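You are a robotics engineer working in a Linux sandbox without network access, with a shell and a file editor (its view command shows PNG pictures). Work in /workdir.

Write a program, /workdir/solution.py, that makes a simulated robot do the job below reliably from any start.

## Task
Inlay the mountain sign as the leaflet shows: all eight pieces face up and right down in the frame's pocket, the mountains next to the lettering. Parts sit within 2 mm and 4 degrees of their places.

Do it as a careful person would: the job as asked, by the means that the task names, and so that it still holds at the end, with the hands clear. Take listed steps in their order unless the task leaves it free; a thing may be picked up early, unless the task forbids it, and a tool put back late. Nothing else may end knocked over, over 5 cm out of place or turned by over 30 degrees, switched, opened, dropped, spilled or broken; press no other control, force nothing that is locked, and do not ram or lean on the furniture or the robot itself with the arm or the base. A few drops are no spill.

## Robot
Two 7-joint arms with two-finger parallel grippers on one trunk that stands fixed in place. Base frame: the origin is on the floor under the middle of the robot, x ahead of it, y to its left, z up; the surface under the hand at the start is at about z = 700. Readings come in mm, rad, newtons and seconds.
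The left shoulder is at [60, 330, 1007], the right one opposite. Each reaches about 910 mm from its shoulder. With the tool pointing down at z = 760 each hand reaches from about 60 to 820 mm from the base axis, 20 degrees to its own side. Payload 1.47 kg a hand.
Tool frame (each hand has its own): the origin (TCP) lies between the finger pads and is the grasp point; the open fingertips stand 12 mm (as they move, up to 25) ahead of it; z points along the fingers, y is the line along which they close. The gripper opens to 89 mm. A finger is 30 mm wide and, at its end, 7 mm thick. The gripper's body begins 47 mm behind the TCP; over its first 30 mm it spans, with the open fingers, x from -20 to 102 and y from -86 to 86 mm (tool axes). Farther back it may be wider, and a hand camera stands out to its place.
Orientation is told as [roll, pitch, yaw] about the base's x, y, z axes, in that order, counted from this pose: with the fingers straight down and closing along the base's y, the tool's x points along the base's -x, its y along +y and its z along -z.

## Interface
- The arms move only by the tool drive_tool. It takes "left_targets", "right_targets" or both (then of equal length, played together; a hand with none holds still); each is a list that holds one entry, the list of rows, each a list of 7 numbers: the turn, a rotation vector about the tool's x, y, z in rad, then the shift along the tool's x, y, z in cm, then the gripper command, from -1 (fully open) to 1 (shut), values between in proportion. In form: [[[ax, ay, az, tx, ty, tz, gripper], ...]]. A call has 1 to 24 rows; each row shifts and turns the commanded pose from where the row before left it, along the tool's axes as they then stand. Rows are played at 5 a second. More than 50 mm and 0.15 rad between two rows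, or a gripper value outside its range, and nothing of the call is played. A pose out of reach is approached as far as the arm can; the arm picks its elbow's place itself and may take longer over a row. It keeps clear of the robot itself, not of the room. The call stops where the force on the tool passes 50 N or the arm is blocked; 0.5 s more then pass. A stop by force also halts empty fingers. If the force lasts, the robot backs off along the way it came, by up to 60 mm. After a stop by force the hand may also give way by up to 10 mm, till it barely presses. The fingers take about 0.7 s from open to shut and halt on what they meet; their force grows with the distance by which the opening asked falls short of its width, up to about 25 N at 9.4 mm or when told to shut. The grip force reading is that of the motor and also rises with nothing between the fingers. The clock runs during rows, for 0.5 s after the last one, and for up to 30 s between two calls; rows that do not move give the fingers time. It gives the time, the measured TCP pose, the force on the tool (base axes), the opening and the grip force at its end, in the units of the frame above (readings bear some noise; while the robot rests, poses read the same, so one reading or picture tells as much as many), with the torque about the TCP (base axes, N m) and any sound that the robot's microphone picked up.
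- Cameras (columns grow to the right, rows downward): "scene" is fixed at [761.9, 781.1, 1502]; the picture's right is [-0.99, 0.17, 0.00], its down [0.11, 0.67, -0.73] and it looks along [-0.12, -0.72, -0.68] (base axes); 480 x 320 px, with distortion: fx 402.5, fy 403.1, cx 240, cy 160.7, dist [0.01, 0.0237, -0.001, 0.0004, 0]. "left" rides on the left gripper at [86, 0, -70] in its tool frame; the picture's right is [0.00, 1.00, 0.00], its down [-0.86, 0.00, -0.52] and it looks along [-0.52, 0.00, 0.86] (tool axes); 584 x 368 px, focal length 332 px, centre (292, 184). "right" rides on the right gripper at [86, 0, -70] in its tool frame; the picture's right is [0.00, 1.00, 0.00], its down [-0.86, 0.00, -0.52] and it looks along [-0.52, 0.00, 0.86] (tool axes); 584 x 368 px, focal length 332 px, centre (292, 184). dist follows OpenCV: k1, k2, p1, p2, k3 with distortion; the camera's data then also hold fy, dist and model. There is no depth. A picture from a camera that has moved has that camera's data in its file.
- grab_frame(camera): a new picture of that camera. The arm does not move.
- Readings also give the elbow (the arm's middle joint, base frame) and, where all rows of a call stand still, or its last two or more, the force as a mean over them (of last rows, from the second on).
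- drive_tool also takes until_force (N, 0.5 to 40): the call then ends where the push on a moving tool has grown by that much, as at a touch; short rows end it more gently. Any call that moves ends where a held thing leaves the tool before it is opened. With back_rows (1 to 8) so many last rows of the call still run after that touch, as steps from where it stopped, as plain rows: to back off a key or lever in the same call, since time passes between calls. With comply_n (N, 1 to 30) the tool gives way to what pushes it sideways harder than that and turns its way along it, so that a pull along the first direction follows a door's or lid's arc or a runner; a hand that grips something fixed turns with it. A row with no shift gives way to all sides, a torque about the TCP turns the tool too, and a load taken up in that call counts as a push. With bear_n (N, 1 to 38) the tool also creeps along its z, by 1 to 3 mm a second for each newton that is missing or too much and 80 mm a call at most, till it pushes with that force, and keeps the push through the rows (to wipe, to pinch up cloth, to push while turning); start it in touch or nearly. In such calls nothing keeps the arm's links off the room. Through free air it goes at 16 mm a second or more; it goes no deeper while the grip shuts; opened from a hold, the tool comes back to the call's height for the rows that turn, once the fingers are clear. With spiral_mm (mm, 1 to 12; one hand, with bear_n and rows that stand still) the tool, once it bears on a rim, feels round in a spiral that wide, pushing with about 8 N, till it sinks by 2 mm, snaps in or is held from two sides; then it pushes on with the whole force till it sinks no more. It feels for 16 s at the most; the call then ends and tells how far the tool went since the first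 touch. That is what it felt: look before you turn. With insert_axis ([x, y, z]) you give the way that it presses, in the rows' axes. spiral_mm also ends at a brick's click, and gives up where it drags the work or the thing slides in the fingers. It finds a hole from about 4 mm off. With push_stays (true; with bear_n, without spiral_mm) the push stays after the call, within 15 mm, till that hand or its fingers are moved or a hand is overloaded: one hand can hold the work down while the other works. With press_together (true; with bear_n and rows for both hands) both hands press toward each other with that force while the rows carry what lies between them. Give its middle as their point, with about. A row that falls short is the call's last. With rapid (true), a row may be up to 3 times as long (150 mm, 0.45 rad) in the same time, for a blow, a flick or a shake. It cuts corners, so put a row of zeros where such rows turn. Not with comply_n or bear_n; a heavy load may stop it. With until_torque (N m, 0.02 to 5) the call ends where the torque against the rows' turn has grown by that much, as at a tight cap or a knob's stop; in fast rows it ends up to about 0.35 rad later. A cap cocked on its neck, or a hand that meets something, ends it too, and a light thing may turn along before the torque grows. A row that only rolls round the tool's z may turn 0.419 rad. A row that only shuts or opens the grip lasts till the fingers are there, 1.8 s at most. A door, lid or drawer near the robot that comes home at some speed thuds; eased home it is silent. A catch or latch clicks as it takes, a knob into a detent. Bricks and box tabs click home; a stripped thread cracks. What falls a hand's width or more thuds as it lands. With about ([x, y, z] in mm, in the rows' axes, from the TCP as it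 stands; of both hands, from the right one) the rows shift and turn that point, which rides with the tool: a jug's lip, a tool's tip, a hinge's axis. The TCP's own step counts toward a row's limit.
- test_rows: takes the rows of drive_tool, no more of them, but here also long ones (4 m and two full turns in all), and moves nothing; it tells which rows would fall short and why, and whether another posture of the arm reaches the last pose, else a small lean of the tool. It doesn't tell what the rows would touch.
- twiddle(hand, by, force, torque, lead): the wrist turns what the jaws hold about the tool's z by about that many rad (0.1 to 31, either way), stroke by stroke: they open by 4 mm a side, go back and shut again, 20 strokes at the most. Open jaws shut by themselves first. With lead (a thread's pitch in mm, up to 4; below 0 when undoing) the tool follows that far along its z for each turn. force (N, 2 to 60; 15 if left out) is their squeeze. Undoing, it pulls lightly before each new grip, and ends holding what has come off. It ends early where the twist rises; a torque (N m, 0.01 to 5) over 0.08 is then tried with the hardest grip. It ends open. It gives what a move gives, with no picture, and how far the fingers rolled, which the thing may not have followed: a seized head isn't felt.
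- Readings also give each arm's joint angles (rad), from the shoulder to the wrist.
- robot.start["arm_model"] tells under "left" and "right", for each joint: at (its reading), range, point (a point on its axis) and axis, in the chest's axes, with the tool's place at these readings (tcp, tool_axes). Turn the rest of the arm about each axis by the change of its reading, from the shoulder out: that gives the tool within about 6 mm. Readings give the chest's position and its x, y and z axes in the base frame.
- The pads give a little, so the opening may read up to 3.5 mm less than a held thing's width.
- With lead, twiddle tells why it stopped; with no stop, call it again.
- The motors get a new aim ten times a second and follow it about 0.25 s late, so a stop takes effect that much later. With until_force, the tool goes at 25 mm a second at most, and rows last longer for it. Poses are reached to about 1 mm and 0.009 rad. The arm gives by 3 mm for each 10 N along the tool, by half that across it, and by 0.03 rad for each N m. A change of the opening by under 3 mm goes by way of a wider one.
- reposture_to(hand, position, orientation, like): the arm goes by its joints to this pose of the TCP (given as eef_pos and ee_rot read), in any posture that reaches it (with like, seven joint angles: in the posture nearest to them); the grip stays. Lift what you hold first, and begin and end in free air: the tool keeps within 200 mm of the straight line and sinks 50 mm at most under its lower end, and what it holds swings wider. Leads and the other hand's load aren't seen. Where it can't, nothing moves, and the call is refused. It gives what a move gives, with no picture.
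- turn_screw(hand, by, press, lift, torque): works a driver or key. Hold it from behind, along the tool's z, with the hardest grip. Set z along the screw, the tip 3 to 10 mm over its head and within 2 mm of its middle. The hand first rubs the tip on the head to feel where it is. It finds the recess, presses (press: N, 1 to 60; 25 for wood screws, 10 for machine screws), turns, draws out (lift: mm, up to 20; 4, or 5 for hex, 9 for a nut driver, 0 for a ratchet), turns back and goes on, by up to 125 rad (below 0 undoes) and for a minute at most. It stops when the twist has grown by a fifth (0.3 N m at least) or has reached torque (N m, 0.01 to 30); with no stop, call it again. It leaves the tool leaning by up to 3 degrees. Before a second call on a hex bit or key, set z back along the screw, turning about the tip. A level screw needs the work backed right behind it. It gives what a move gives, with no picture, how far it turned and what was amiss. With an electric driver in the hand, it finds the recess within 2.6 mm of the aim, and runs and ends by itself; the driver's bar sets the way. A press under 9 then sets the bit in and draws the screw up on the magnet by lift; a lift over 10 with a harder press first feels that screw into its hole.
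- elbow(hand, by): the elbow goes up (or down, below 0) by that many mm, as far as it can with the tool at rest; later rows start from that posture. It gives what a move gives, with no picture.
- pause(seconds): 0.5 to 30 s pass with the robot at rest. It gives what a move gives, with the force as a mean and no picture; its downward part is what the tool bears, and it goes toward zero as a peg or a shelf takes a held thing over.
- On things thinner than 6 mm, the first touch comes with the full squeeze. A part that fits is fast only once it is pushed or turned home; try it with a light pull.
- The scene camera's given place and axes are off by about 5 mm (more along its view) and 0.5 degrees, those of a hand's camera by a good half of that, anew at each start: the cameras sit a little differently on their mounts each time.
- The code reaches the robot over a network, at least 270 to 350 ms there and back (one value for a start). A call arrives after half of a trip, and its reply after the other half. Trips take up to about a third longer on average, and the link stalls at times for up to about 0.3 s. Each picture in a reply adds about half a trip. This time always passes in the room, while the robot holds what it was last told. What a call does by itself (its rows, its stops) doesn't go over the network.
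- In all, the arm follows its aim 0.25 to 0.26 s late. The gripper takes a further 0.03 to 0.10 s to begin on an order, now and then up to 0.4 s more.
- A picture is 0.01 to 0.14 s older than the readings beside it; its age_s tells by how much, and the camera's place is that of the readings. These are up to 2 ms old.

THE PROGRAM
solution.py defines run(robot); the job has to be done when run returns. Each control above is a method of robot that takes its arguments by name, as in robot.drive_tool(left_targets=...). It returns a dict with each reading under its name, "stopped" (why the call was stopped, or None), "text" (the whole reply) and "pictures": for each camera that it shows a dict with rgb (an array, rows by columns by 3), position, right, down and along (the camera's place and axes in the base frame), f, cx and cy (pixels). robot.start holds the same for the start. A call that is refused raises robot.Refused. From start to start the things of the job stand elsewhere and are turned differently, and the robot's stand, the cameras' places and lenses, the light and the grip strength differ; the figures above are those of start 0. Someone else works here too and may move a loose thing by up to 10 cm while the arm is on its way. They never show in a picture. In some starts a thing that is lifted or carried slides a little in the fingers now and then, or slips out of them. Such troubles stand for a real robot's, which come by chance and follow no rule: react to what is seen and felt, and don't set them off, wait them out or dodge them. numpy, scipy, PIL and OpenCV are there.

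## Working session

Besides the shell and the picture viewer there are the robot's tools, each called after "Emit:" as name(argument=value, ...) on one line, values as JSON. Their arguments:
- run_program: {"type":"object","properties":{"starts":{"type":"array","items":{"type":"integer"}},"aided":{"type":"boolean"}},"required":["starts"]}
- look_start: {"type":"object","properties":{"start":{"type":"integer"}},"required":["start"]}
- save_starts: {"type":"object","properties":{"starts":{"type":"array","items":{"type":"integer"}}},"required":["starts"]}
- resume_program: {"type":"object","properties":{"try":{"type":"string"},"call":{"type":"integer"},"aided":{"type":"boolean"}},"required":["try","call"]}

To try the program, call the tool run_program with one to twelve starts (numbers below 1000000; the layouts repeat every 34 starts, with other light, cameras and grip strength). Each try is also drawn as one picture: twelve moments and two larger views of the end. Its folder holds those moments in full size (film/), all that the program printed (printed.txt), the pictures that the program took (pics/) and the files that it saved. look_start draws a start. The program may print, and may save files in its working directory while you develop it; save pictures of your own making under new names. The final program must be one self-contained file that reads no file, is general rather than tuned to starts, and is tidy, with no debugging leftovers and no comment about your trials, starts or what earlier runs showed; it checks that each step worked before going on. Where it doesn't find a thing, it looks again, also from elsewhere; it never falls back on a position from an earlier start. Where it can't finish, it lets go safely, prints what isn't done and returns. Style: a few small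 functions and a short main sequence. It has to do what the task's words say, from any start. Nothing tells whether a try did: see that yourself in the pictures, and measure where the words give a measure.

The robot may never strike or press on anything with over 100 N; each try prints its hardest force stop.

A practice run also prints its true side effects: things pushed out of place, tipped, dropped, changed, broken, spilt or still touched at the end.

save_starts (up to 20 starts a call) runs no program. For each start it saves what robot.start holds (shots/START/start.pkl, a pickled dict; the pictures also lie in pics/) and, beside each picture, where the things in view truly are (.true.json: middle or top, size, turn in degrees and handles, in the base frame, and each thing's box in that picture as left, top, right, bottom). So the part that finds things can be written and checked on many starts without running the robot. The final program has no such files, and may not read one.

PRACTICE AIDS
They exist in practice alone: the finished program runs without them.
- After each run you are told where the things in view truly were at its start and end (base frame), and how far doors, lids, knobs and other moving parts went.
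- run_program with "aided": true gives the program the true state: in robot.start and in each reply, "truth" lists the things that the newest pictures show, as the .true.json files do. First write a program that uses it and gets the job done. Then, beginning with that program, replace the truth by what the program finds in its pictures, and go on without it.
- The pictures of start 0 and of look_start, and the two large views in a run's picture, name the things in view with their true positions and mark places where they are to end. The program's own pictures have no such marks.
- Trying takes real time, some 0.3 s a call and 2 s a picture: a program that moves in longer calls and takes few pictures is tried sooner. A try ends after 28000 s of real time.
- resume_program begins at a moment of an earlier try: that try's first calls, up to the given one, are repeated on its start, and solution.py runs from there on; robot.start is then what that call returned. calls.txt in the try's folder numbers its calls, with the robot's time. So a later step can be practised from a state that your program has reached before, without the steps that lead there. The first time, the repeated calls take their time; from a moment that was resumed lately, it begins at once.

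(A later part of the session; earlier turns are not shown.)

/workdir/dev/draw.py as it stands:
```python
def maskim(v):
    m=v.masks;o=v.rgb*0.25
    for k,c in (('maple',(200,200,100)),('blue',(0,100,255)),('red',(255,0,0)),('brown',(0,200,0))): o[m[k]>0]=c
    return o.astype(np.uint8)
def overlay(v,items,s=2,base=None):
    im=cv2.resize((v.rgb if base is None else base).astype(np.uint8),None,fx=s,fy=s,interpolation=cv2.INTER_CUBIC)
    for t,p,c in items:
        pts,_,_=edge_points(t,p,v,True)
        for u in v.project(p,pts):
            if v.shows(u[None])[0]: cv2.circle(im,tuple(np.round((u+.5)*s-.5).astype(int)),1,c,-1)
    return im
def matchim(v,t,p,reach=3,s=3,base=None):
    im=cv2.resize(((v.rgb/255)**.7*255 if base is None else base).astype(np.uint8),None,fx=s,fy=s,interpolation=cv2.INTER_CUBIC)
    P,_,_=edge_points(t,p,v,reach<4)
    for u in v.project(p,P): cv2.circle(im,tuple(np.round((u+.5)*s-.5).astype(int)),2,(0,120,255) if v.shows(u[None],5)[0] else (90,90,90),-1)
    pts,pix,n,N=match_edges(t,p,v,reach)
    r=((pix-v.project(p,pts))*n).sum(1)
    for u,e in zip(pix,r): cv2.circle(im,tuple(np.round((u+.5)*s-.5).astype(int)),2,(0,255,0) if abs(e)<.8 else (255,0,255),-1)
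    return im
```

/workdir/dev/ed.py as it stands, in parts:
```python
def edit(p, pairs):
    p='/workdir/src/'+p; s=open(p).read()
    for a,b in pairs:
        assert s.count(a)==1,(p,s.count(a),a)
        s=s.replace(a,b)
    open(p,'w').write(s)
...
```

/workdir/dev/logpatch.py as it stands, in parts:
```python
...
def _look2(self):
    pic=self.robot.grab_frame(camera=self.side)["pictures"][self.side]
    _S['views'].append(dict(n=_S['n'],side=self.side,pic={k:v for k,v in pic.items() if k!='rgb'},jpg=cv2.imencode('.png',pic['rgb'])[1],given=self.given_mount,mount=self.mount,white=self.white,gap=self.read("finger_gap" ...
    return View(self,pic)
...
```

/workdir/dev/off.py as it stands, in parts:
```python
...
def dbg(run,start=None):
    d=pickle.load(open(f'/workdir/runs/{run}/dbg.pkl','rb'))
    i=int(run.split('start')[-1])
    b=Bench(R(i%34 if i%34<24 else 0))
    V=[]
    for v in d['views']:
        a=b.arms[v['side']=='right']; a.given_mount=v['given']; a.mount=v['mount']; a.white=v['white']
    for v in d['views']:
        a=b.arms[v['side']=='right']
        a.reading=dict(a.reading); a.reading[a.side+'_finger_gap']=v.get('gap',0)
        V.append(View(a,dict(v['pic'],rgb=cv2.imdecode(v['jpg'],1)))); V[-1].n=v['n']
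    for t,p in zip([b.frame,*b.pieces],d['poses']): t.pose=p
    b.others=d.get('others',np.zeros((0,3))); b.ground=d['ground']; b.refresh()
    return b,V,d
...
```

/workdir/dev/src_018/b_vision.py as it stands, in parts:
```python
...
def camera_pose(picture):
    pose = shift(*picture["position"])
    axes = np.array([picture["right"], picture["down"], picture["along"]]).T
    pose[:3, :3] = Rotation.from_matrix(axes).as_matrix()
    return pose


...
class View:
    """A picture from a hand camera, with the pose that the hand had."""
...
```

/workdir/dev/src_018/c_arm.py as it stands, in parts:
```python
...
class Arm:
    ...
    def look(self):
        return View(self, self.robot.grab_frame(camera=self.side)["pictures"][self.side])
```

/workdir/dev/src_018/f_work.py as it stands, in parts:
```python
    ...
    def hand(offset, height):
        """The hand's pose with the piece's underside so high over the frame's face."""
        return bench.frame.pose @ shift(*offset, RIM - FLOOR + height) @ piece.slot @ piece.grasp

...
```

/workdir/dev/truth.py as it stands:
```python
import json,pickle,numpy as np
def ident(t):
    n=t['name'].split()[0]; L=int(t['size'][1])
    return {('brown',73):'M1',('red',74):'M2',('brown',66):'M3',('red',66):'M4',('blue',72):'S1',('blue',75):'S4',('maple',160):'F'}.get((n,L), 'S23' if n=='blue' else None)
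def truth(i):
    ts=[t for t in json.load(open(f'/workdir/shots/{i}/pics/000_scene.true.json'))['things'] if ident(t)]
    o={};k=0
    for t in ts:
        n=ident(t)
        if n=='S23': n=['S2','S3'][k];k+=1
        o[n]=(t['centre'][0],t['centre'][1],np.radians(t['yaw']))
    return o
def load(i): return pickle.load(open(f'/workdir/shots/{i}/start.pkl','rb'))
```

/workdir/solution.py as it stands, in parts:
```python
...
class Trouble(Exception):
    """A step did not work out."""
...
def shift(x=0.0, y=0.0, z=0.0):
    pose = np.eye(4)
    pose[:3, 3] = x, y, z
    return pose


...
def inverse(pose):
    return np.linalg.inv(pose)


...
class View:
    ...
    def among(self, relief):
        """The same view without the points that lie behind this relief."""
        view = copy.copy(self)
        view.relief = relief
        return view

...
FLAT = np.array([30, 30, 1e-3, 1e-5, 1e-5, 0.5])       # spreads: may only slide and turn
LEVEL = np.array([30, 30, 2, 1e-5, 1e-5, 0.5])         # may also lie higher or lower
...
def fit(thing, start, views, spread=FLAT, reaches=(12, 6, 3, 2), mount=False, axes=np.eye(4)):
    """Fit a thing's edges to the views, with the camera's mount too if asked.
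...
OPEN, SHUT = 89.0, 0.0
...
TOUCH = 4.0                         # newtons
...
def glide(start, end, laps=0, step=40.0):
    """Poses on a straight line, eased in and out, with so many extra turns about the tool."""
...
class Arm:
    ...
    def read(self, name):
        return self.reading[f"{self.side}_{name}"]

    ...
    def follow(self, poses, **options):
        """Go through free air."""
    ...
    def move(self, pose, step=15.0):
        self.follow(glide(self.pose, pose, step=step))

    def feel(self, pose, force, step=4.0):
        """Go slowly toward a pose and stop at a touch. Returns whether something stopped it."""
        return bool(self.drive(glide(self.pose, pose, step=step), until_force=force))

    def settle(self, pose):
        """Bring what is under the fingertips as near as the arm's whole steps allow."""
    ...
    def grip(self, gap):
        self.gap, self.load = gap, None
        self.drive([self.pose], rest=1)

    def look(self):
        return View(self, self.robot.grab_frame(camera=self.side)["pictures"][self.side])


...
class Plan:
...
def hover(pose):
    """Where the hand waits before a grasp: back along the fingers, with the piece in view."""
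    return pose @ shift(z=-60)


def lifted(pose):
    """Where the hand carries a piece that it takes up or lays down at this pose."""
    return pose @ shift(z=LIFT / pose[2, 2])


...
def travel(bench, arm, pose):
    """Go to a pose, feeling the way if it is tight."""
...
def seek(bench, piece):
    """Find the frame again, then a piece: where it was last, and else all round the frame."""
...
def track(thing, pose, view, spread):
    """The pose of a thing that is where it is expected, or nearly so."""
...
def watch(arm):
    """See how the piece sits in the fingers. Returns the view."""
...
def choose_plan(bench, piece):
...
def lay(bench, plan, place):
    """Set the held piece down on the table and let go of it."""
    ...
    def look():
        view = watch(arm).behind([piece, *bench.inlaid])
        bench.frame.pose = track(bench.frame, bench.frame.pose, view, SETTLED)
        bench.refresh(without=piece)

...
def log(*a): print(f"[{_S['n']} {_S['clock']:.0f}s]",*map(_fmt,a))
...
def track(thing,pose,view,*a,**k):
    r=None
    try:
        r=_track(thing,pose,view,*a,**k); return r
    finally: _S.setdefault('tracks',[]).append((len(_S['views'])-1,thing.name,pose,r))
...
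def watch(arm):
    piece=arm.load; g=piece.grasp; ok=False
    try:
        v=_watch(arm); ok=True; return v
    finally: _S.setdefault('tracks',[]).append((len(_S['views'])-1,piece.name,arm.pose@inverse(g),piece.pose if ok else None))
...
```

```bash
cd /workdir && cat build.sh && cat > dev/main_xpick.py <<'E'
def _see(tag, bench, arm, piece, pose):
    v = arm.look()
    p, s = fit(piece, pose, [v], FLAT, (12, 6, 4, 3, 2))
    q, s2 = fit(piece, p, [v], LEVEL, (4, 3, 2))
    log("SEE", tag, s, inverse(pose) @ p, s2, inverse(pose) @ q, "hand", arm.pose, arm.read("wrist_force"), arm.read("wrist_torque"))
    log("     joints", list(arm.read("joint angles")))
def pick(bench, piece, plan):
    arm = plan.arm
    arm.gap = plan.gap
    travel(bench, arm, hover(piece.pose @ plan.grasp))
    piece.pose = track(piece, piece.pose, arm.look().among(bench.relief), FLAT)
    plan.origin, pose = piece.pose, piece.pose @ plan.grasp
    _see("hover", bench, arm, piece, piece.pose)
    for back in (45, 30, 15):
        arm.feel(pose @ shift(z=-back), TOUCH)
        _see(f"back{back}", bench, arm, piece, piece.pose)
    arm.feel(pose, TOUCH)
    _see("down", bench, arm, piece, piece.pose)
    arm.settle(pose)
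    _see("settled", bench, arm, piece, piece.pose)
    arm.move(pose @ shift(z=-30))
    _see("up30", bench, arm, piece, piece.pose)
    arm.move(pose @ shift(z=-60))
    _see("up60", bench, arm, piece, piece.pose)
    arm.feel(pose, TOUCH)
    arm.settle(pose)
    _see("settled", bench, arm, piece, piece.pose)
    arm.grip(plan.width - 2)
    _see("near", bench, arm, piece, piece.pose)
    arm.grip(SHUT)
    _see("shut", bench, arm, piece, piece.pose)
    piece.grasp = inverse(piece.pose) @ arm.pose
    arm.load, piece.pressed = piece, False
    clear = shift(z=2) @ pose
    arm.follow(glide(arm.pose, clear, step=12) + glide(clear, lifted(clear), step=12))
    _see("lifted", bench, arm, piece, arm.pose @ inverse(piece.grasp))
    watch(arm)
def inlay_all(robot, bench):
    for piece in [bench.pieces[0], bench.pieces[2]]:
        seek(bench, piece)
        plan = choose_plan(bench, piece)
        bench.plan = plan
        pick(bench, piece, plan)
        lay(bench, plan, plan.origin)
    raise Trouble("end of experiment")
E
./build.sh && cat dev/main_xpick.py >> solution.py
```

```text
#!/bin/sh
cd /workdir; cat src/[a-f]_*.py dev/logpatch.py > solution.py; python3 -m pyflakes solution.py 2>/dev/null; python3 -c "import ast;ast.parse(open('/workdir/solution.py').read())"
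```

Emit:
run_program(starts=[10])

```text
start 10: the program ran to its end; ended at 289 s after 177 calls; force stops 0; side effects: none; picture: runs/019_start10/film.png
truly, at the start (base frame, mm): maple sign frame middle [662.0, 328.0, 710.0], turned -96.0 degrees; brown mountain piece middle [676.0, 178.0, 712.0], turned -88.0 degrees; blue sky piece middle [492.0, 213.0, 709.0], turned 71.0 degrees; red mountain piece middle [461.0, 495.0, 712.0], turned -92.0 degrees; blue sky piece middle [552.0, 484.0, 709.0], turned -72.0 degrees; brown mountain piece middle [508.0, 314.0, 712.0], turned -83.0 degrees; blue sky piece middle [642.0, 495.0, 709.0], turned -107.0 degrees; red mountain piece middle [763.0, 486.0, 712.0], turned -75.0 degrees; blue sky piece middle [485.0, 387.0, 709.0], turned -76.0 degrees; cast cap lifter middle [573.0, 631.0, 711.0], turned -76.0 degrees
truly, at the end (base frame, mm): maple sign frame middle [662.0, 328.0, 710.0], turned -96.0 degrees; brown mountain piece middle [673.0, 177.0, 712.0], turned -89.0 degrees; blue sky piece middle [492.0, 213.0, 709.0], turned 71.0 degrees; red mountain piece middle [461.0, 495.0, 712.0], turned -92.0 degrees; blue sky piece middle [552.0, 484.0, 709.0], turned -72.0 degrees; brown mountain piece middle [506.0, 313.0, 712.0], turned -83.0 degrees; blue sky piece middle [642.0, 495.0, 709.0], turned -107.0 degrees; red mountain piece middle [763.0, 486.0, 712.0], turned -75.0 degrees; blue sky piece middle [485.0, 387.0, 709.0], turned -76.0 degrees; wax tin lid middle [175.0, -695.0, 863.0], turned -80.0 degrees; wax tin middle [175.0, -695.0, 848.0], turned -80.0 degrees
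-0.2 -0.1 yaw -0.1 tilt 0.0,0.0> hand <502.7 313.2 742.0 az -173.0 z -0.00,-0.00> [-0.30 0.00 0.10] [0.00 -0.02 0.01]
[156 255s]      joints [0.20 0.35 -0.15 2.35 0.12 0.45 0.07]
[158 257s] SEE up30 0.98 <0.1 0.2 -0.0 yaw -0.1 tilt 0.0,0.0> 0.98 <0.1 0.1 -0.2 yaw -0.1 tilt 0.0,0.0> hand <503.3 313.4 772.0 az -173.0 z -0.00,-0.00> [-0.50 0.00 -0.10] [0.00 0.00 -0.03]
[158 257s]      joints [0.21 0.27 -0.17 2.34 0.09 0.53 0.09]
[160 260s] SEE up60 0.98 <-0.1 0.1 0.0 yaw -0.0 tilt 0.0,-0.0> 0.98 <-0.1 0.2 0.3 yaw -0.1 tilt 0.0,-0.0> hand <501.5 314.4 801.6 az -173.0 z 0.00,0.00> [0.30 -0.20 -0.10] [0.00 0.00 0.02]
[160 260s]      joints [0.21 0.19 -0.18 2.35 0.06 0.61 0.11]
[164 267s] SEE settled 0.89 <0.1 -0.1 -0.0 yaw -0.1 tilt -0.0,0.0> 0.90 <0.1 -0.0 0.1 yaw -0.1 tilt -0.0,0.0> hand <502.2 313.2 742.0 az -173.0 z 0.00,0.00> [-0.50 0.20 0.00] [0.00 0.00 0.01]
[164 267s]      joints [0.19 0.35 -0.14 2.35 0.11 0.45 0.08]
[166 269s] SEE near 0.83 <-0.1 0.0 0.0 yaw -0.4 tilt -0.0,-0.0> 0.86 <-0.1 0.2 0.1 yaw -0.6 tilt -0.0,-0.0> hand <502.4 313.2 742.3 az -173.0 z 0.00,0.00> [-1.40 -0.20 0.80] [-0.03 -0.03 -0.01]
[166 269s]      joints [0.19 0.35 -0.14 2.35 0.12 0.45 0.08]
[168 271s] SEE shut 0.80 <-0.1 -0.1 -0.0 yaw -0.2 tilt 0.0,-0.0> 0.81 <0.1 0.1 0.2 yaw -0.4 tilt -0.0,-0.0> hand <502.4 313.2 742.3 az -173.0 z 0.00,0.00> [-0.60 -0.10 1.10] [0.00 -0.01 0.00]
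[168 271s]      joints [0.19 0.35 -0.14 2.35 0.12 0.45 0.08]
[170 274s] SEE lifted 0.79 <-0.4 0.5 -0.0 yaw -0.6 tilt 0.0,0.0> 0.79 <-0.3 0.2 -0.4 yaw -0.5 tilt -0.0,0.0> hand <502.6 313.5 776.4 az -173.0 z 0.00,0.00> [0.40 0.60 0.10] [0.00 0.00 0.01]
[170 274s]      joints [0.20 0.26 -0.16 2.35 0.08 0.54 0.10]
[171 274s]   watch brown mountain piece 3 0.59 <-0.0 2.7 -0.1 yaw 0.0 tilt 0.0,-0.1>
[171 274s]   slid? 0.76 1.27 <0.2 2.5 -0.8 yaw -0.0 tilt 0.1,0.1>
[174 282s] laid <0.8 0.0 0.0 yaw 0.0 tilt -0.2,0.2>
[176 286s]   at left <498.3 312.1 802.2 az -173.0 z 0.01,0.00> stretch 363 roll -0.17/-0.13
Giving up: end of experiment.
[177 289s]   at left <311.8 348.3 1041.1 az -170.3 z -0.00,-0.00> stretch 332 roll -0.10/-0.21
Not done: the brown mountain piece 1 is not inlaid.
Not done: the red mountain piece 2 is not inlaid.
Not done: the brown mountain piece 3 is not inlaid.
Not done: the red mountain piece 4 is not inlaid.
Not done: the blue sky piece 1 is not inlaid.
Not done: the blue sky piece 2 is not inlaid.
Not done: the blue sky piece 3 is not inlaid.
Not done: the blue sky piece 4 is not inlaid.
```

```bash
cd /workdir && grep -E "SEE|watch|slid|calibrated" runs/019_start10/printed.txt | cut -c1-220; head -c 1500 runs/019_start10/calls.txt; ls runs/019_start10
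```

```text
[85 125s] calibrated left 0.91 <1.9 -0.9 0.1 yaw -0.3 tilt -0.2,-0.2> <660.2 327.9 699.2 yaw -96.0 tilt -0.0,-0.0>
[101 168s] SEE hover 0.77 <-0.4 0.4 0.0 yaw 1.7 tilt -0.0,0.0> 0.64 <-0.1 -0.5 -1.3 yaw 0.3 tilt 0.0,-0.0> hand <643.4 175.8 802.6 az -177.5 z 0.21,0.00> [-0.60 0.30 0.60] [0.01 -0.02 0.02]
[103 171s] SEE back45 0.83 <-0.4 0.3 0.0 yaw 1.7 tilt -0.0,0.0> 0.83 <-0.4 0.5 0.5 yaw 1.7 tilt -0.0,0.0> hand <645.9 177.9 789.8 az -179.0 z 0.21,0.00> [0.30 0.60 0.30] [-0.01 -0.02 -0.02]
[105 173s] SEE back30 0.87 <-0.3 -0.0 0.0 yaw 1.8 tilt -0.0,0.0> 0.82 <-0.3 0.2 0.5 yaw 1.7 tilt -0.0,0.0> hand <650.1 177.2 773.6 az -179.3 z 0.21,0.01> [0.30 -0.40 -0.20] [-0.01 0.01 -0.01]
[107 176s] SEE back15 0.80 <-0.3 0.1 0.0 yaw 1.7 tilt -0.0,0.0> 0.79 <-0.3 0.3 0.4 yaw 1.7 tilt -0.0,0.0> hand <652.0 178.1 759.1 az -179.3 z 0.21,0.00> [0.50 0.00 -0.20] [0.01 0.02 -0.01]
[109 179s] SEE down 0.82 <-0.4 0.4 0.0 yaw 1.8 tilt -0.0,-0.0> 0.82 <-0.4 0.6 0.3 yaw 1.7 tilt -0.0,-0.0> hand <656.6 178.0 744.6 az -179.3 z 0.21,-0.00> [0.10 0.80 -0.40] [-0.04 -0.02 -0.02]
[111 180s] SEE settled 0.80 <-0.4 -0.1 0.0 yaw 1.8 tilt -0.0,-0.0> 0.80 <-0.3 0.2 0.5 yaw 1.7 tilt -0.0,0.0> hand <655.4 177.9 745.0 az -179.3 z 0.21,-0.00> [0.00 -0.10 0.40] [-0.01 -0.01 -0.06]
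[113 183s] SEE up30 0.83 <-0.4 0.3 0.0 yaw 1.8 tilt -0.0,0.0> 0.82 <-0.4 0.5 0.4 yaw 1.7 tilt -0.0,0.0> hand <650.4 177.5 773.7 az -179.3 z 0.21,0.00> [0.50 -0.50 -0.80] [-0.02 0.01 0.00]
[115 186s] SEE up60 0.65 <-0.1 -0.1 -0.0 yaw 0.5 tilt 0.0,-0.0> 0.71 <-0.1 -0.7 -1.4 yaw 0.7 tilt 0.0,-0.0> hand <643.1 176.4 802.9 az -178.8 z 0.20,-0.00> [-1.10 -0.30 0.00] [-0.01 -0.01 0.00]
[118 192s] SEE settled 0.82 <-0.3 0.3 0.0 yaw 1.7 tilt -0.0,-0.0> 0.76 <-0.3 0.5 0.3 yaw 1.7 tilt -0.0,-0.0> hand <655.6 177.4 744.2 az -179.3 z 0.21,0.00> [-0.60 0.50 -0.50] [0.01 -0.01 -0.01]
[120 194s] SEE near 0.75 <-0.2 -0.1 0.0 yaw 0.3 tilt -0.0,0.0> 0.73 <-0.2 0.1 0.3 yaw 0.3 tilt -0.0,0.0> hand <655.7 177.5 744.4 az -179.3 z 0.21,0.00> [-0.50 -0.20 0.60] [-0.01 0.01 -0.01]
[122 196s] SEE shut 0.75 <-0.2 -0.1 0.0 yaw 0.3 tilt -0.0,0.0> 0.71 <-0.2 0.1 0.4 yaw 0.3 tilt -0.0,-0.0> hand <655.7 177.5 744.4 az -179.3 z 0.21,0.00> [-0.40 -0.50 -0.60] [0.02 0.00 -0.02]
[124 198s] SEE lifted 0.71 <-0.4 -0.1 0.0 yaw 0.3 tilt -0.0,-0.0> 0.71 <-0.4 0.1 0.3 yaw 0.2 tilt -0.0,-0.0> hand <648.9 177.7 778.1 az -179.3 z 0.20,0.00> [-0.30 0.50 0.00] [0.00 0.00 0.03]
[125 198s]   watch brown mountain piece 1 0.73 <-0.1 2.5 -0.0 yaw 0.0 tilt 0.0,-0.5>
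[125 198s]   slid? 0.96 2.68 <0.2 2.8 0.3 yaw 0.1 tilt -0.0,-1.8>
[146 242s] SEE hover 0.96 <-0.0 0.0 0.0 yaw 0.0 tilt 0.0,-0.0> 0.98 <-0.0 0.2 0.3 yaw -0.0 tilt 0.0,-0.0> hand <501.7 313.2 802.6 az -172.1 z -0.00,-0.00> [-0.40 0.50 -0.60] [-0.04 -0.02 -0.01]
[148 245s] SEE back45 0.96 <-0.0 -0.0 0.0 yaw -0.0 tilt -0.0,-0.0> 0.96 <-0.0 0.1 0.3 yaw -0.1 tilt 0.0,0.0> hand <502.1 313.6 785.7 az -173.1 z -0.00,-0.00> [0.30 -0.60 0.40] [0.03 -0.03 -0.01]
[150 248s] SEE back30 0.96 <0.1 -0.1 -0.0 yaw -0.0 tilt 0.0,0.0> 0.96 <0.1 -0.1 -0.0 yaw -0.0 tilt 0.0,0.0> hand <503.1 313.4 771.4 az -172.6 z 0.00,0.00> [0.70 0.10 0.30] [0.00 0.04 0.02]
[152 250s] SEE back15 0.96 <-0.0 0.2 -0.0 yaw -0.2 tilt 0.0,0.0> 0.95 <-0.0 0.1 -0.1 yaw -0.1 tilt 0.0,0.0> hand <501.4 312.6 757.6 az -173.1 z -0.00,-0.00> [-0.10 0.00 0.40] [-0.01 0.03 0.00]
[154 253s] SEE down 0.90 <-0.1 -0.1 -0.0 yaw -0.1 tilt 0.0,0.0> 0.92 <-0.1 -0.1 -0.0 yaw -0.1 tilt 0.0,0.0> hand <502.8 313.2 741.9 az -172.5 z -0.00,-0.00> [0.00 0.60 0.00] [-0.01 -0.01 0.00]
[156 255s] SEE settled 0.95 <0.1 -0.1 -0.0 yaw -0.1 tilt 0.0,0.0> 0.94 <0.1 -0.2 -0.1 yaw -0.1 tilt 0.0,0.0> hand <502.7 313.2 742.0 az -173.0 z -0.00,-0.00> [-0.30 0.00 0.10] [0.00 -0.02 0.01]
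[158 257s] SEE up30 0.98 <0.1 0.2 -0.0 yaw -0.1 tilt 0.0,0.0> 0.98 <0.1 0.1 -0.2 yaw -0.1 tilt 0.0,0.0> hand <503.3 313.4 772.0 az -173.0 z -0.00,-0.00> [-0.50 0.00 -0.10] [0.00 0.00 -0.03]
[160 260s] SEE up60 0.98 <-0.1 0.1 0.0 yaw -0.0 tilt 0.0,-0.0> 0.98 <-0.1 0.2 0.3 yaw -0.1 tilt 0.0,-0.0> hand <501.5 314.4 801.6 az -173.0 z 0.00,0.00> [0.30 -0.20 -0.10] [0.00 0.00 0.02]
[164 267s] SEE settled 0.89 <0.1 -0.1 -0.0 yaw -0.1 tilt -0.0,0.0> 0.90 <0.1 -0.0 0.1 yaw -0.1 tilt -0.0,0.0> hand <502.2 313.2 742.0 az -173.0 z 0.00,0.00> [-0.50 0.20 0.00] [0.00 0.00 0.01]
[166 269s] SEE near 0.83 <-0.1 0.0 0.0 yaw -0.4 tilt -0.0,-0.0> 0.86 <-0.1 0.2 0.1 yaw -0.6 tilt -0.0,-0.0> hand <502.4 313.2 742.3 az -173.0 z 0.00,0.00> [-1.40 -0.20 0.80] [-0.03 -0.03 -0.01]
[168 271s] SEE shut 0.80 <-0.1 -0.1 -0.0 yaw -0.2 tilt 0.0,-0.0> 0.81 <0.1 0.1 0.2 yaw -0.4 tilt -0.0,-0.0> hand <502.4 313.2 742.3 az -173.0 z 0.00,0.00> [-0.60 -0.10 1.10] [0.00 -0.01 0.00]
[170 274s] SEE lifted 0.79 <-0.4 0.5 -0.0 yaw -0.6 tilt 0.0,0.0> 0.79 <-0.3 0.2 -0.4 yaw -0.5 tilt -0.0,0.0> hand <502.6 313.5 776.4 az -173.0 z 0.00,0.00> [0.40 0.60 0.10] [0.00 0.00 0.01]
[171 274s]   watch brown mountain piece 3 0.59 <-0.0 2.7 -0.1 yaw 0.0 tilt 0.0,-0.1>
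[171 274s]   slid? 0.76 1.27 <0.2 2.5 -0.8 yaw -0.0 tilt 0.1,0.1>
1 0.4 s grab_frame
2 1.0 s grab_frame
3 4.6 s drive_tool
4 8.7 s drive_tool
5 10.0 s elbow
6 10.3 s grab_frame
7 12.0 s test_rows
8 16.0 s drive_tool
9 16.3 s grab_frame
10 17.0 s test_rows
11 19.1 s drive_tool
12 19.4 s grab_frame
13 20.0 s test_rows
14 22.2 s drive_tool
15 22.5 s grab_frame
16 23.1 s test_rows
17 26.5 s drive_tool
18 26.9 s grab_frame
19 27.4 s test_rows
20 29.5 s drive_tool
21 29.8 s grab_frame
22 30.4 s test_rows
23 32.7 s drive_tool
24 33.0 s grab_frame
25 33.6 s test_rows
26 36.8 s drive_tool
27 38.5 s elbow
28 38.8 s grab_frame
29 39.4 s test_rows
30 41.5 s drive_tool
31 41.8 s grab_frame
32 42.4 s test_rows
33 44.6 s drive_tool
34 45.0 s grab_frame
35 45.5 s test_rows
36 51.2 s drive_tool
37 53.0 s drive_tool
38 53.4 s grab_frame
39 53.9 s test_rows
40 56.0 s drive_tool
41 56.3 s grab_frame
42 56.8 s test_rows
43 59.1 s drive_tool
44 59.4 s grab_frame
45 60.0 s test_rows
46 63.2 s drive_tool
47 63.5 s grab_frame
48 64.1 s test_rows
49 66.1 s drive_tool
50 66.5 s grab_frame
51 67.0 s test_rows
52 69.3 s drive_tool
53 69.6 s grab_frame
54 70.2 s test_rows
55 73.6 s drive_tool
56 73.9 s grab_frame
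57 74.5 s test_rows
58 76.5 s drive_tool
59 76.8 s grab_frame
60 77.4 s test_rows
61 79.6 s drive_tool
62 80.0 s grab_frame
63 80.5 s test_rows
64 83.5 s drive_tool
65 83.8 s grab_frame
66 84.4 s test_rows
67 86.4 s drive_tool
68 86.8 s grab_frame
69 87.3 s test_rows
70 89.6 s drive_tool
71 89.9 s grab_frame
72 100.6 s test_rows
73 105.0 s drive_tool
74 106.4 scalls.txt
dbg.pkl
film
film.png
pics
printed.txt
solution.py
```

```bash
cd /workdir && cat > dev/t15.py <<'E'
exec(open('/workdir/dev/off.py').read())
import re
for run in sys.argv[1:]:
    b,V,d=dbg(run)
    at={}
    for l in open(f'/workdir/runs/{run}/printed.txt'):
        m=re.match(r'\[(\d+) .*  at (\w+) <(\S+) (\S+) (\S+) az (\S+) z (\S+),(\S+)>',l)
        if m: at[int(m[1])]=[float(x) for x in m.groups()[2:]]
        m=re.match(r'\[(\d+) .*SEE.* hand <(\S+) (\S+) (\S+) az (\S+) z (\S+),(\S+)>',l)
        if m: at[int(m[1])-1]=[float(x) for x in m.groups()[1:]]
    print(run)
    for v in V:
        if v.n-1 in at:
            a=at[v.n-1]; h=v.hand
            az=np.degrees(np.arctan2(-h[1,0],-h[0,0]))
            dd=h[:3,3]-a[:3]
            print(v.n,v.arm.side,'az %7.1f'%a[3],'z',a[4:],'base d',dd,'tool d',h[:3,:3].T@dd,'daz %.2f'%(az-a[3]),'dz',h[:2,2]-a[4:])
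E
python3 dev/t15.py 019_start10 | head -50; python3 dev/t15.py 018_start8 | head -30
```

```text
019_start10
9 left az   -89.9 z [-0.01, 0.29] base d [-1.38 -1.25 -0.64] tool d [-1.38 -1.38  0.26] daz 0.03 dz [0. 0.]
18 left az   -59.6 z [0.34, -0.59] base d [-0.89 -0.53  0.89] tool d [-0.61 -1.04 -0.64] daz 0.09 dz [ 0. -0.]
38 left az    60.2 z [0.34, 0.59] base d [-0.65  0.99  0.98] tool d [-1.05  1.05 -0.35] daz -0.09 dz [-0. -0.]
47 left az    89.4 z [0.0, 0.68] base d [-0.73  0.62  1.06] tool d [-1.17  0.74 -0.34] daz -0.04 dz [0.   0.01]
56 left az    60.1 z [-0.15, -0.26] base d [-0.5   1.31 -0.43] tool d [-0.97  1.08  0.15] daz 0.02 dz [0.   0.01]
65 left az    29.7 z [0.38, 0.21] base d [-0.33  0.94  0.68] tool d [-0.45  0.98 -0.54] daz -0.03 dz [-0.    0.01]
78 left az    59.8 z [0.08, 0.13] base d [-0.28  1.66  0.29] tool d [-1.32  1.08 -0.09] daz 0.02 dz [-0.  0.]
88 left az    59.8 z [0.0, 0.01] base d [-0.22  1.47  0.32] tool d [-1.16  0.93 -0.3 ] daz -0.00 dz [0. 0.]
91 left az   135.0 z [0.14, -0.15] base d [-2.35  1.28  0.03] tool d [-2.51  0.76 -0.54] daz -0.00 dz [-0.    0.01]
94 left az    59.9 z [0.08, 0.13] base d [-0.16  1.51  0.54] tool d [-1.29  0.89 -0.35] daz 0.03 dz [-0.  0.]
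100 left az  -177.5 z [0.21, 0.0] base d [-2.52  0.33 -0.22] tool d [-2.5  -0.44 -0.3 ] daz 0.02 dz [-0.01  0.  ]
101 left az  -177.5 z [0.21, 0.0] base d [-2.53  0.33 -0.21] tool d [-2.5  -0.44 -0.31] daz 0.02 dz [-0.01  0.  ]
103 left az  -179.0 z [0.21, 0.0] base d [-2.79  0.31  0.05] tool d [-2.71 -0.36 -0.63] daz 0.04 dz [-0.  0.]
105 left az  -179.3 z [0.21, 0.01] base d [-3.05  0.6  -0.18] tool d [-3.01 -0.64 -0.45] daz -0.03 dz [-0.01 -0.  ]
107 left az  -179.3 z [0.21, 0.0] base d [-2.81  0.31 -0.01] tool d [-2.75 -0.35 -0.57] daz -0.03 dz [-0.01  0.01]
109 left az  -179.3 z [0.21, -0.0] base d [-2.47  0.26 -0.07] tool d [-2.42 -0.29 -0.45] daz 0.04 dz [-0. -0.]
111 left az  -179.3 z [0.21, -0.0] base d [-3.03  0.42 -0.1 ] tool d [-2.98 -0.46 -0.54] daz 0.05 dz [-0. -0.]
113 left az  -179.3 z [0.21, 0.0] base d [-2.64  0.22 -0.15] tool d [-2.61 -0.25 -0.4 ] daz -0.02 dz [-0.  0.]
115 left az  -178.8 z [0.2, -0.0] base d [-2.75  0.31 -0.3 ] tool d [-2.74 -0.37 -0.26] daz 0.03 dz [0. 0.]
118 left az  -179.3 z [0.21, 0.0] base d [-2.73  0.38 -0.34] tool d [-2.74 -0.41 -0.23] daz -0.01 dz [-0.  0.]
120 left az  -179.3 z [0.21, 0.0] base d [-2.79  0.36 -0.27] tool d [-2.78 -0.39 -0.31] daz 0.00 dz [-0.  0.]
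122 left az  -179.3 z [0.21, 0.0] base d [-2.79  0.36 -0.17] tool d [-2.76 -0.4  -0.41] daz 0.00 dz [-0.  0.]
124 left az  -179.3 z [0.2, 0.0] base d [-2.63  0.46 -0.  ] tool d [-2.58 -0.49 -0.51] daz -0.02 dz [-0.    0.01]
133 left az  -120.1 z [-0.0, -0.0] base d [-2.01 -1.    0.2 ] tool d [-1.88 -1.24 -0.19] daz 0.01 dz [-0. -0.]
136 left az  -135.0 z [0.14, 0.14] base d [-2.53 -0.49 -0.03] tool d [-2.09 -1.44 -0.4 ] daz 0.03 dz [0. 0.]
139 left az   -59.8 z [0.07, -0.13] base d [-0.53 -0.99  0.1 ] tool d [-0.6  -0.95 -0.01] daz 0.04 dz [ 0. -0.]
145 left az  -172.1 z [-0.0, -0.0] base d [-2.87  0.21  0.17] tool d [-2.82 -0.6  -0.16] daz -0.02 dz [-0. -0.]
146 left az  -172.1 z [-0.0, -0.0] base d [-2.76  0.21  0.26] tool d [-2.71 -0.58 -0.25] daz -0.02 dz [-0. -0.]
148 left az  -173.1 z [-0.0, -0.0] base d [-2.58  0.16  0.4 ] tool d [-2.54 -0.47 -0.39] daz 0.01 dz [-0. -0.]
150 left az  -172.6 z [0.0, 0.0] base d [-2.8   0.04  0.27] tool d [-2.77 -0.4  -0.27] daz -0.01 dz [-0.  0.]
152 left az  -173.1 z [-0.0, -0.0] base d [-2.74  0.41 -0.04] tool d [-2.68 -0.73  0.06] daz 0.03 dz [-0.01  0.  ]
154 left az  -172.5 z [-0.0, -0.0] base d [-2.9   0.37  0.21] tool d [-2.83 -0.75 -0.2 ] daz -0.04 dz [-0.  0.]
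156 left az  -173.0 z [-0.0, -0.0] base d [-2.88  0.19  0.08] tool d [-2.83 -0.54 -0.07] daz -0.02 dz [-0.  0.]
158 left az  -173.0 z [-0.0, -0.0] base d [-2.67  0.09 -0.02] tool d [-2.64 -0.42  0.03] daz -0.02 dz [-0.  0.]
160 left az  -173.0 z [0.0, 0.0] base d [-2.57  0.2   0.22] tool d [-2.52 -0.51 -0.22] daz -0.02 dz [-0.  0.]
164 left az  -173.0 z [0.0, 0.0] base d [-2.63  0.14  0.49] tool d [-2.59 -0.47 -0.48] daz 0.01 dz [-0.  0.]
166 left az  -173.0 z [0.0, 0.0] base d [-2.82  0.12  0.27] tool d [-2.78 -0.47 -0.27] daz 0.01 dz [-0.  0.]
168 left az  -173.0 z [0.0, 0.0] base d [-2.82  0.02  0.37] tool d [-2.79 -0.37 -0.37] daz 0.01 dz [-0.  0.]
170 left az  -173.0 z [0.0, 0.0] base d [-2.72  0.41 -0.02] tool d [-2.65 -0.74  0.02] daz 0.02 dz [-0.  0.]
018_start8
8 left az   -89.7 z [0.0, 0.29] base d [ 0.54 -1.6  -0.29] tool d [-1.62  0.53 -0.19] daz -0.00 dz [0. 0.]
17 left az   -89.7 z [-0.0, 0.29] base d [ 0.9  -2.    0.44] tool d [-1.79  0.89 -1.01] daz 0.06 dz [-0.  0.]
26 left az   -59.9 z [0.35, -0.59] base d [ 0.69 -0.63  0.42] tool d [-0.94  0.28  0.3 ] daz 0.02 dz [-0.  0.]
35 left az  -120.1 z [-0.34, -0.59] base d [ 0.23 -2.02  0.28] tool d [-1.39  1.21  0.9 ] daz 0.13 dz [0. 0.]
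55 left az    59.7 z [-0.15, -0.25] base d [-1.5   0.29 -0.09] tool d [0.46 1.44 0.24] daz 0.09 dz [-0. -0.]
64 left az    29.7 z [0.37, 0.21] base d [-0.86  0.28  0.25] tool d [ 0.44  0.67 -0.48] daz 0.08 dz [0. 0.]
73 left az   134.8 z [0.14, -0.14] base d [-1.82 -1.41  0.13] tool d [-0.26  2.28 -0.19] daz 0.07 dz [0. 0.]
76 left az    60.1 z [0.07, 0.13] base d [-1.14  0.09  0.63] tool d [ 0.39  1.03 -0.69] daz 0.05 dz [ 0. -0.]
94 left az   179.9 z [0.07, 0.0] base d [-1.38 -2.71 -0.04] tool d [-1.38  2.72 -0.07] daz 0.05 dz [-0.    0.01]
112 left az   177.7 z [-0.01, -0.0] base d [-1.32 -2.82 -0.04] tool d [-1.21  2.87  0.05] daz -0.02 dz [0. 0.]
120 left az   179.3 z [-0.0, 0.0] base d [-1.32 -2.35  0.38] tool d [-1.29  2.36 -0.39] daz 0.01 dz [-0.    0.01]
138 left az   170.3 z [-0.0, -0.0] base d [-1.29 -2.45  0.32] tool d [-0.86  2.63 -0.32] daz 0.08 dz [-0.  0.]
148 left az   179.8 z [-0.0, -0.0] base d [-1.36 -2.52  0.38] tool d [-1.35  2.53 -0.37] daz -0.01 dz [-0. -0.]
162 left az   135.1 z [-0.0, -0.0] base d [-1.83 -1.69  0.43] tool d [-0.11  2.49 -0.43] daz 0.08 dz [-0.  0.]
168 left az    60.0 z [0.08, 0.13] base d [-1.16 -0.02  0.48] tool d [ 0.51  0.99 -0.57] daz 0.10 dz [-0. -0.]
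174 left az    52.1 z [0.31, 0.4] base d [-1.27 -0.34  0.49] tool d [ 0.66  0.79 -0.95] daz 0.04 dz [-0. -0.]
182 left az    52.1 z [0.31, 0.4] base d [-1.2  -0.42  0.48] tool d [ 0.68  0.69 -0.95] daz 0.06 dz [-0. -0.]
190 left az   179.8 z [0.07, -0.01] base d [-1.04 -2.63  0.11] tool d [-1.02  2.63 -0.17] daz -0.02 dz [-0.  0.]
216 left az  -135.0 z [0.0, 0.0] base d [-0.04 -2.12 -0.18] tool d [-1.53  1.47  0.18] daz -0.03 dz [0. 0.]
219 left az  -165.0 z [0.19, 0.05] base d [-1.01 -2.83 -0.15] tool d [-1.71  2.47 -0.18] daz 0.04 dz [-0. -0.]
222 left az   -75.0 z [0.04, -0.14] base d [ 1.14 -1.78  0.04] tool d [-1.99  0.64  0.27] daz 0.02 dz [ 0. -0.]
228 left az   179.9 z [0.0, 0.0] base d [-1.28 -2.55  0.19] tool d [-1.27  2.55 -0.2 ] daz 0.02 dz [-0.  0.]
235 left az   179.8 z [0.01, 0.0] base d [-1.2  -2.5  -0.15] tool d [-1.2   2.51  0.13] daz 0.07 dz [-0.  0.]
252 left az   179.9 z [-0.0, 0.01] base d [-0.98 -2.37  0.22] tool d [-0.98  2.37 -0.23] daz 0.06 dz [-0. -0.]
261 left az   179.6 z [0.01, -0.0] base d [-1.02 -2.46  0.23] tool d [-1.    2.47 -0.23] daz 0.08 dz [ 0. -0.]
285 left az  -179.7 z [0.22, 0.0] base d [-1.82 -2.37  0.08] tool d [-1.77  2.36 -0.48] daz -0.01 dz [-0.  0.]
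301 left az   163.9 z [0.0, -0.0] base d [-1.45 -2.4  -0.17] tool d [-0.73  2.71  0.18] daz -0.03 dz [ 0. -0.]
311 left az   179.8 z [0.0, -0.0] base d [-1.21 -2.78  0.44] tool d [-1.2   2.78 -0.45] daz 0.02 dz [0. 0.]
```

```bash
cd /workdir && python3 - <<'E'
import pickle
s=pickle.load(open('shots/10/start.pkl','rb'))
print({k:v for k,v in s.items() if 'eef' in k or 'rot' in k})
exec(open('dev/ed.py').read())
import inspect
E
cat dev/ed.py; grep -n "given_mount\|\.hand\b" src/*.py
```

```text
{'left_eef_pos': [398.0, 502.6, 1049.5], 'left_ee_rot': [0.0, 0.0, 0.0], 'right_eef_pos': [453.8, 90.1, 987.8], 'right_ee_rot': [0.0, 0.0, 0.0]}
def edit(p, pairs):
    p='/workdir/src/'+p; s=open(p).read()
    for a,b in pairs:
        assert s.count(a)==1,(p,s.count(a),a)
        s=s.replace(a,b)
    open(p,'w').write(s)
def between(p,a,b):
    s=open('/workdir/src/'+p).read(); i=s.index(a); return s[i:s.index(b,i)]
src/b_vision.py:65:        self.hand = camera_pose(picture) @ inverse(arm.given_mount)
src/b_vision.py:73:            self.hide(self.hand, np.array(list(itertools.product(*box.T))) * [1, side, 1], 1)
src/b_vision.py:96:        return self.hand @ self.arm.mount
src/b_vision.py:211:            arm.mount = arm.given_mount @ twist(x[6:])
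src/c_arm.py:68:        self.given_mount = inverse(self.pose) @ camera_pose(picture)
src/c_arm.py:69:        self.mount = self.given_mount       # refined by calibrate()
src/d_plan.py:134:        for view.hand in steps:
src/e_job.py:124:        arm.mount = arm.given_mount
src/e_job.py:134:    log("calibrated", arm.side, support, inverse(arm.given_mount) @ arm.mount, frame.pose)
src/f_work.py:29:    expected = view.hand @ inverse(piece.grasp)
src/f_work.py:40:    piece.pose, piece.grasp = pose, inverse(pose) @ view.hand
```

```bash
cd /workdir && python3 - <<'E'
exec(open('dev/ed.py').read())
edit('b_vision.py',[("""        self.hand = camera_pose(picture) @ inverse(arm.given_mount)
""","""        self.hand = camera_pose(picture) @ inverse(arm.given_mount)
        self.hand[:3, 3] = arm.read("eef_pos")      # the place that the moves are counted from
""")])
edit('c_arm.py',[("""        return View(self, self.robot.grab_frame(camera=self.side)["pictures"][self.side])
""","""        self.reading = self.robot.grab_frame(camera=self.side)
        return View(self, self.reading["pictures"][self.side])
""")])
s=open('dev/logpatch.py').read()
s=s.replace('''    pic=self.robot.grab_frame(camera=self.side)["pictures"][self.side]
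''','''    self.reading=self.robot.grab_frame(camera=self.side); pic=self.reading["pictures"][self.side]
''').replace('gap=self.read("finger_gap")))','gap=self.read("finger_gap"),pos=self.read("eef_pos"),rot=self.read("ee_rot")))')
open('dev/logpatch.py','w').write(s)
s=open('dev/off.py').read()
s=s.replace("""a.reading[a.side+'_finger_gap']=v.get('gap',0)
""","""a.reading[a.side+'_finger_gap']=v.get('gap',0)
        a.reading[a.side+'_eef_pos']=v.get('pos',(camera_pose(v['pic'])@inverse(v['given']))[:3,3])
""")
open('dev/off.py','w').write(s)
E
./build.sh
```

```text
(no output)
```

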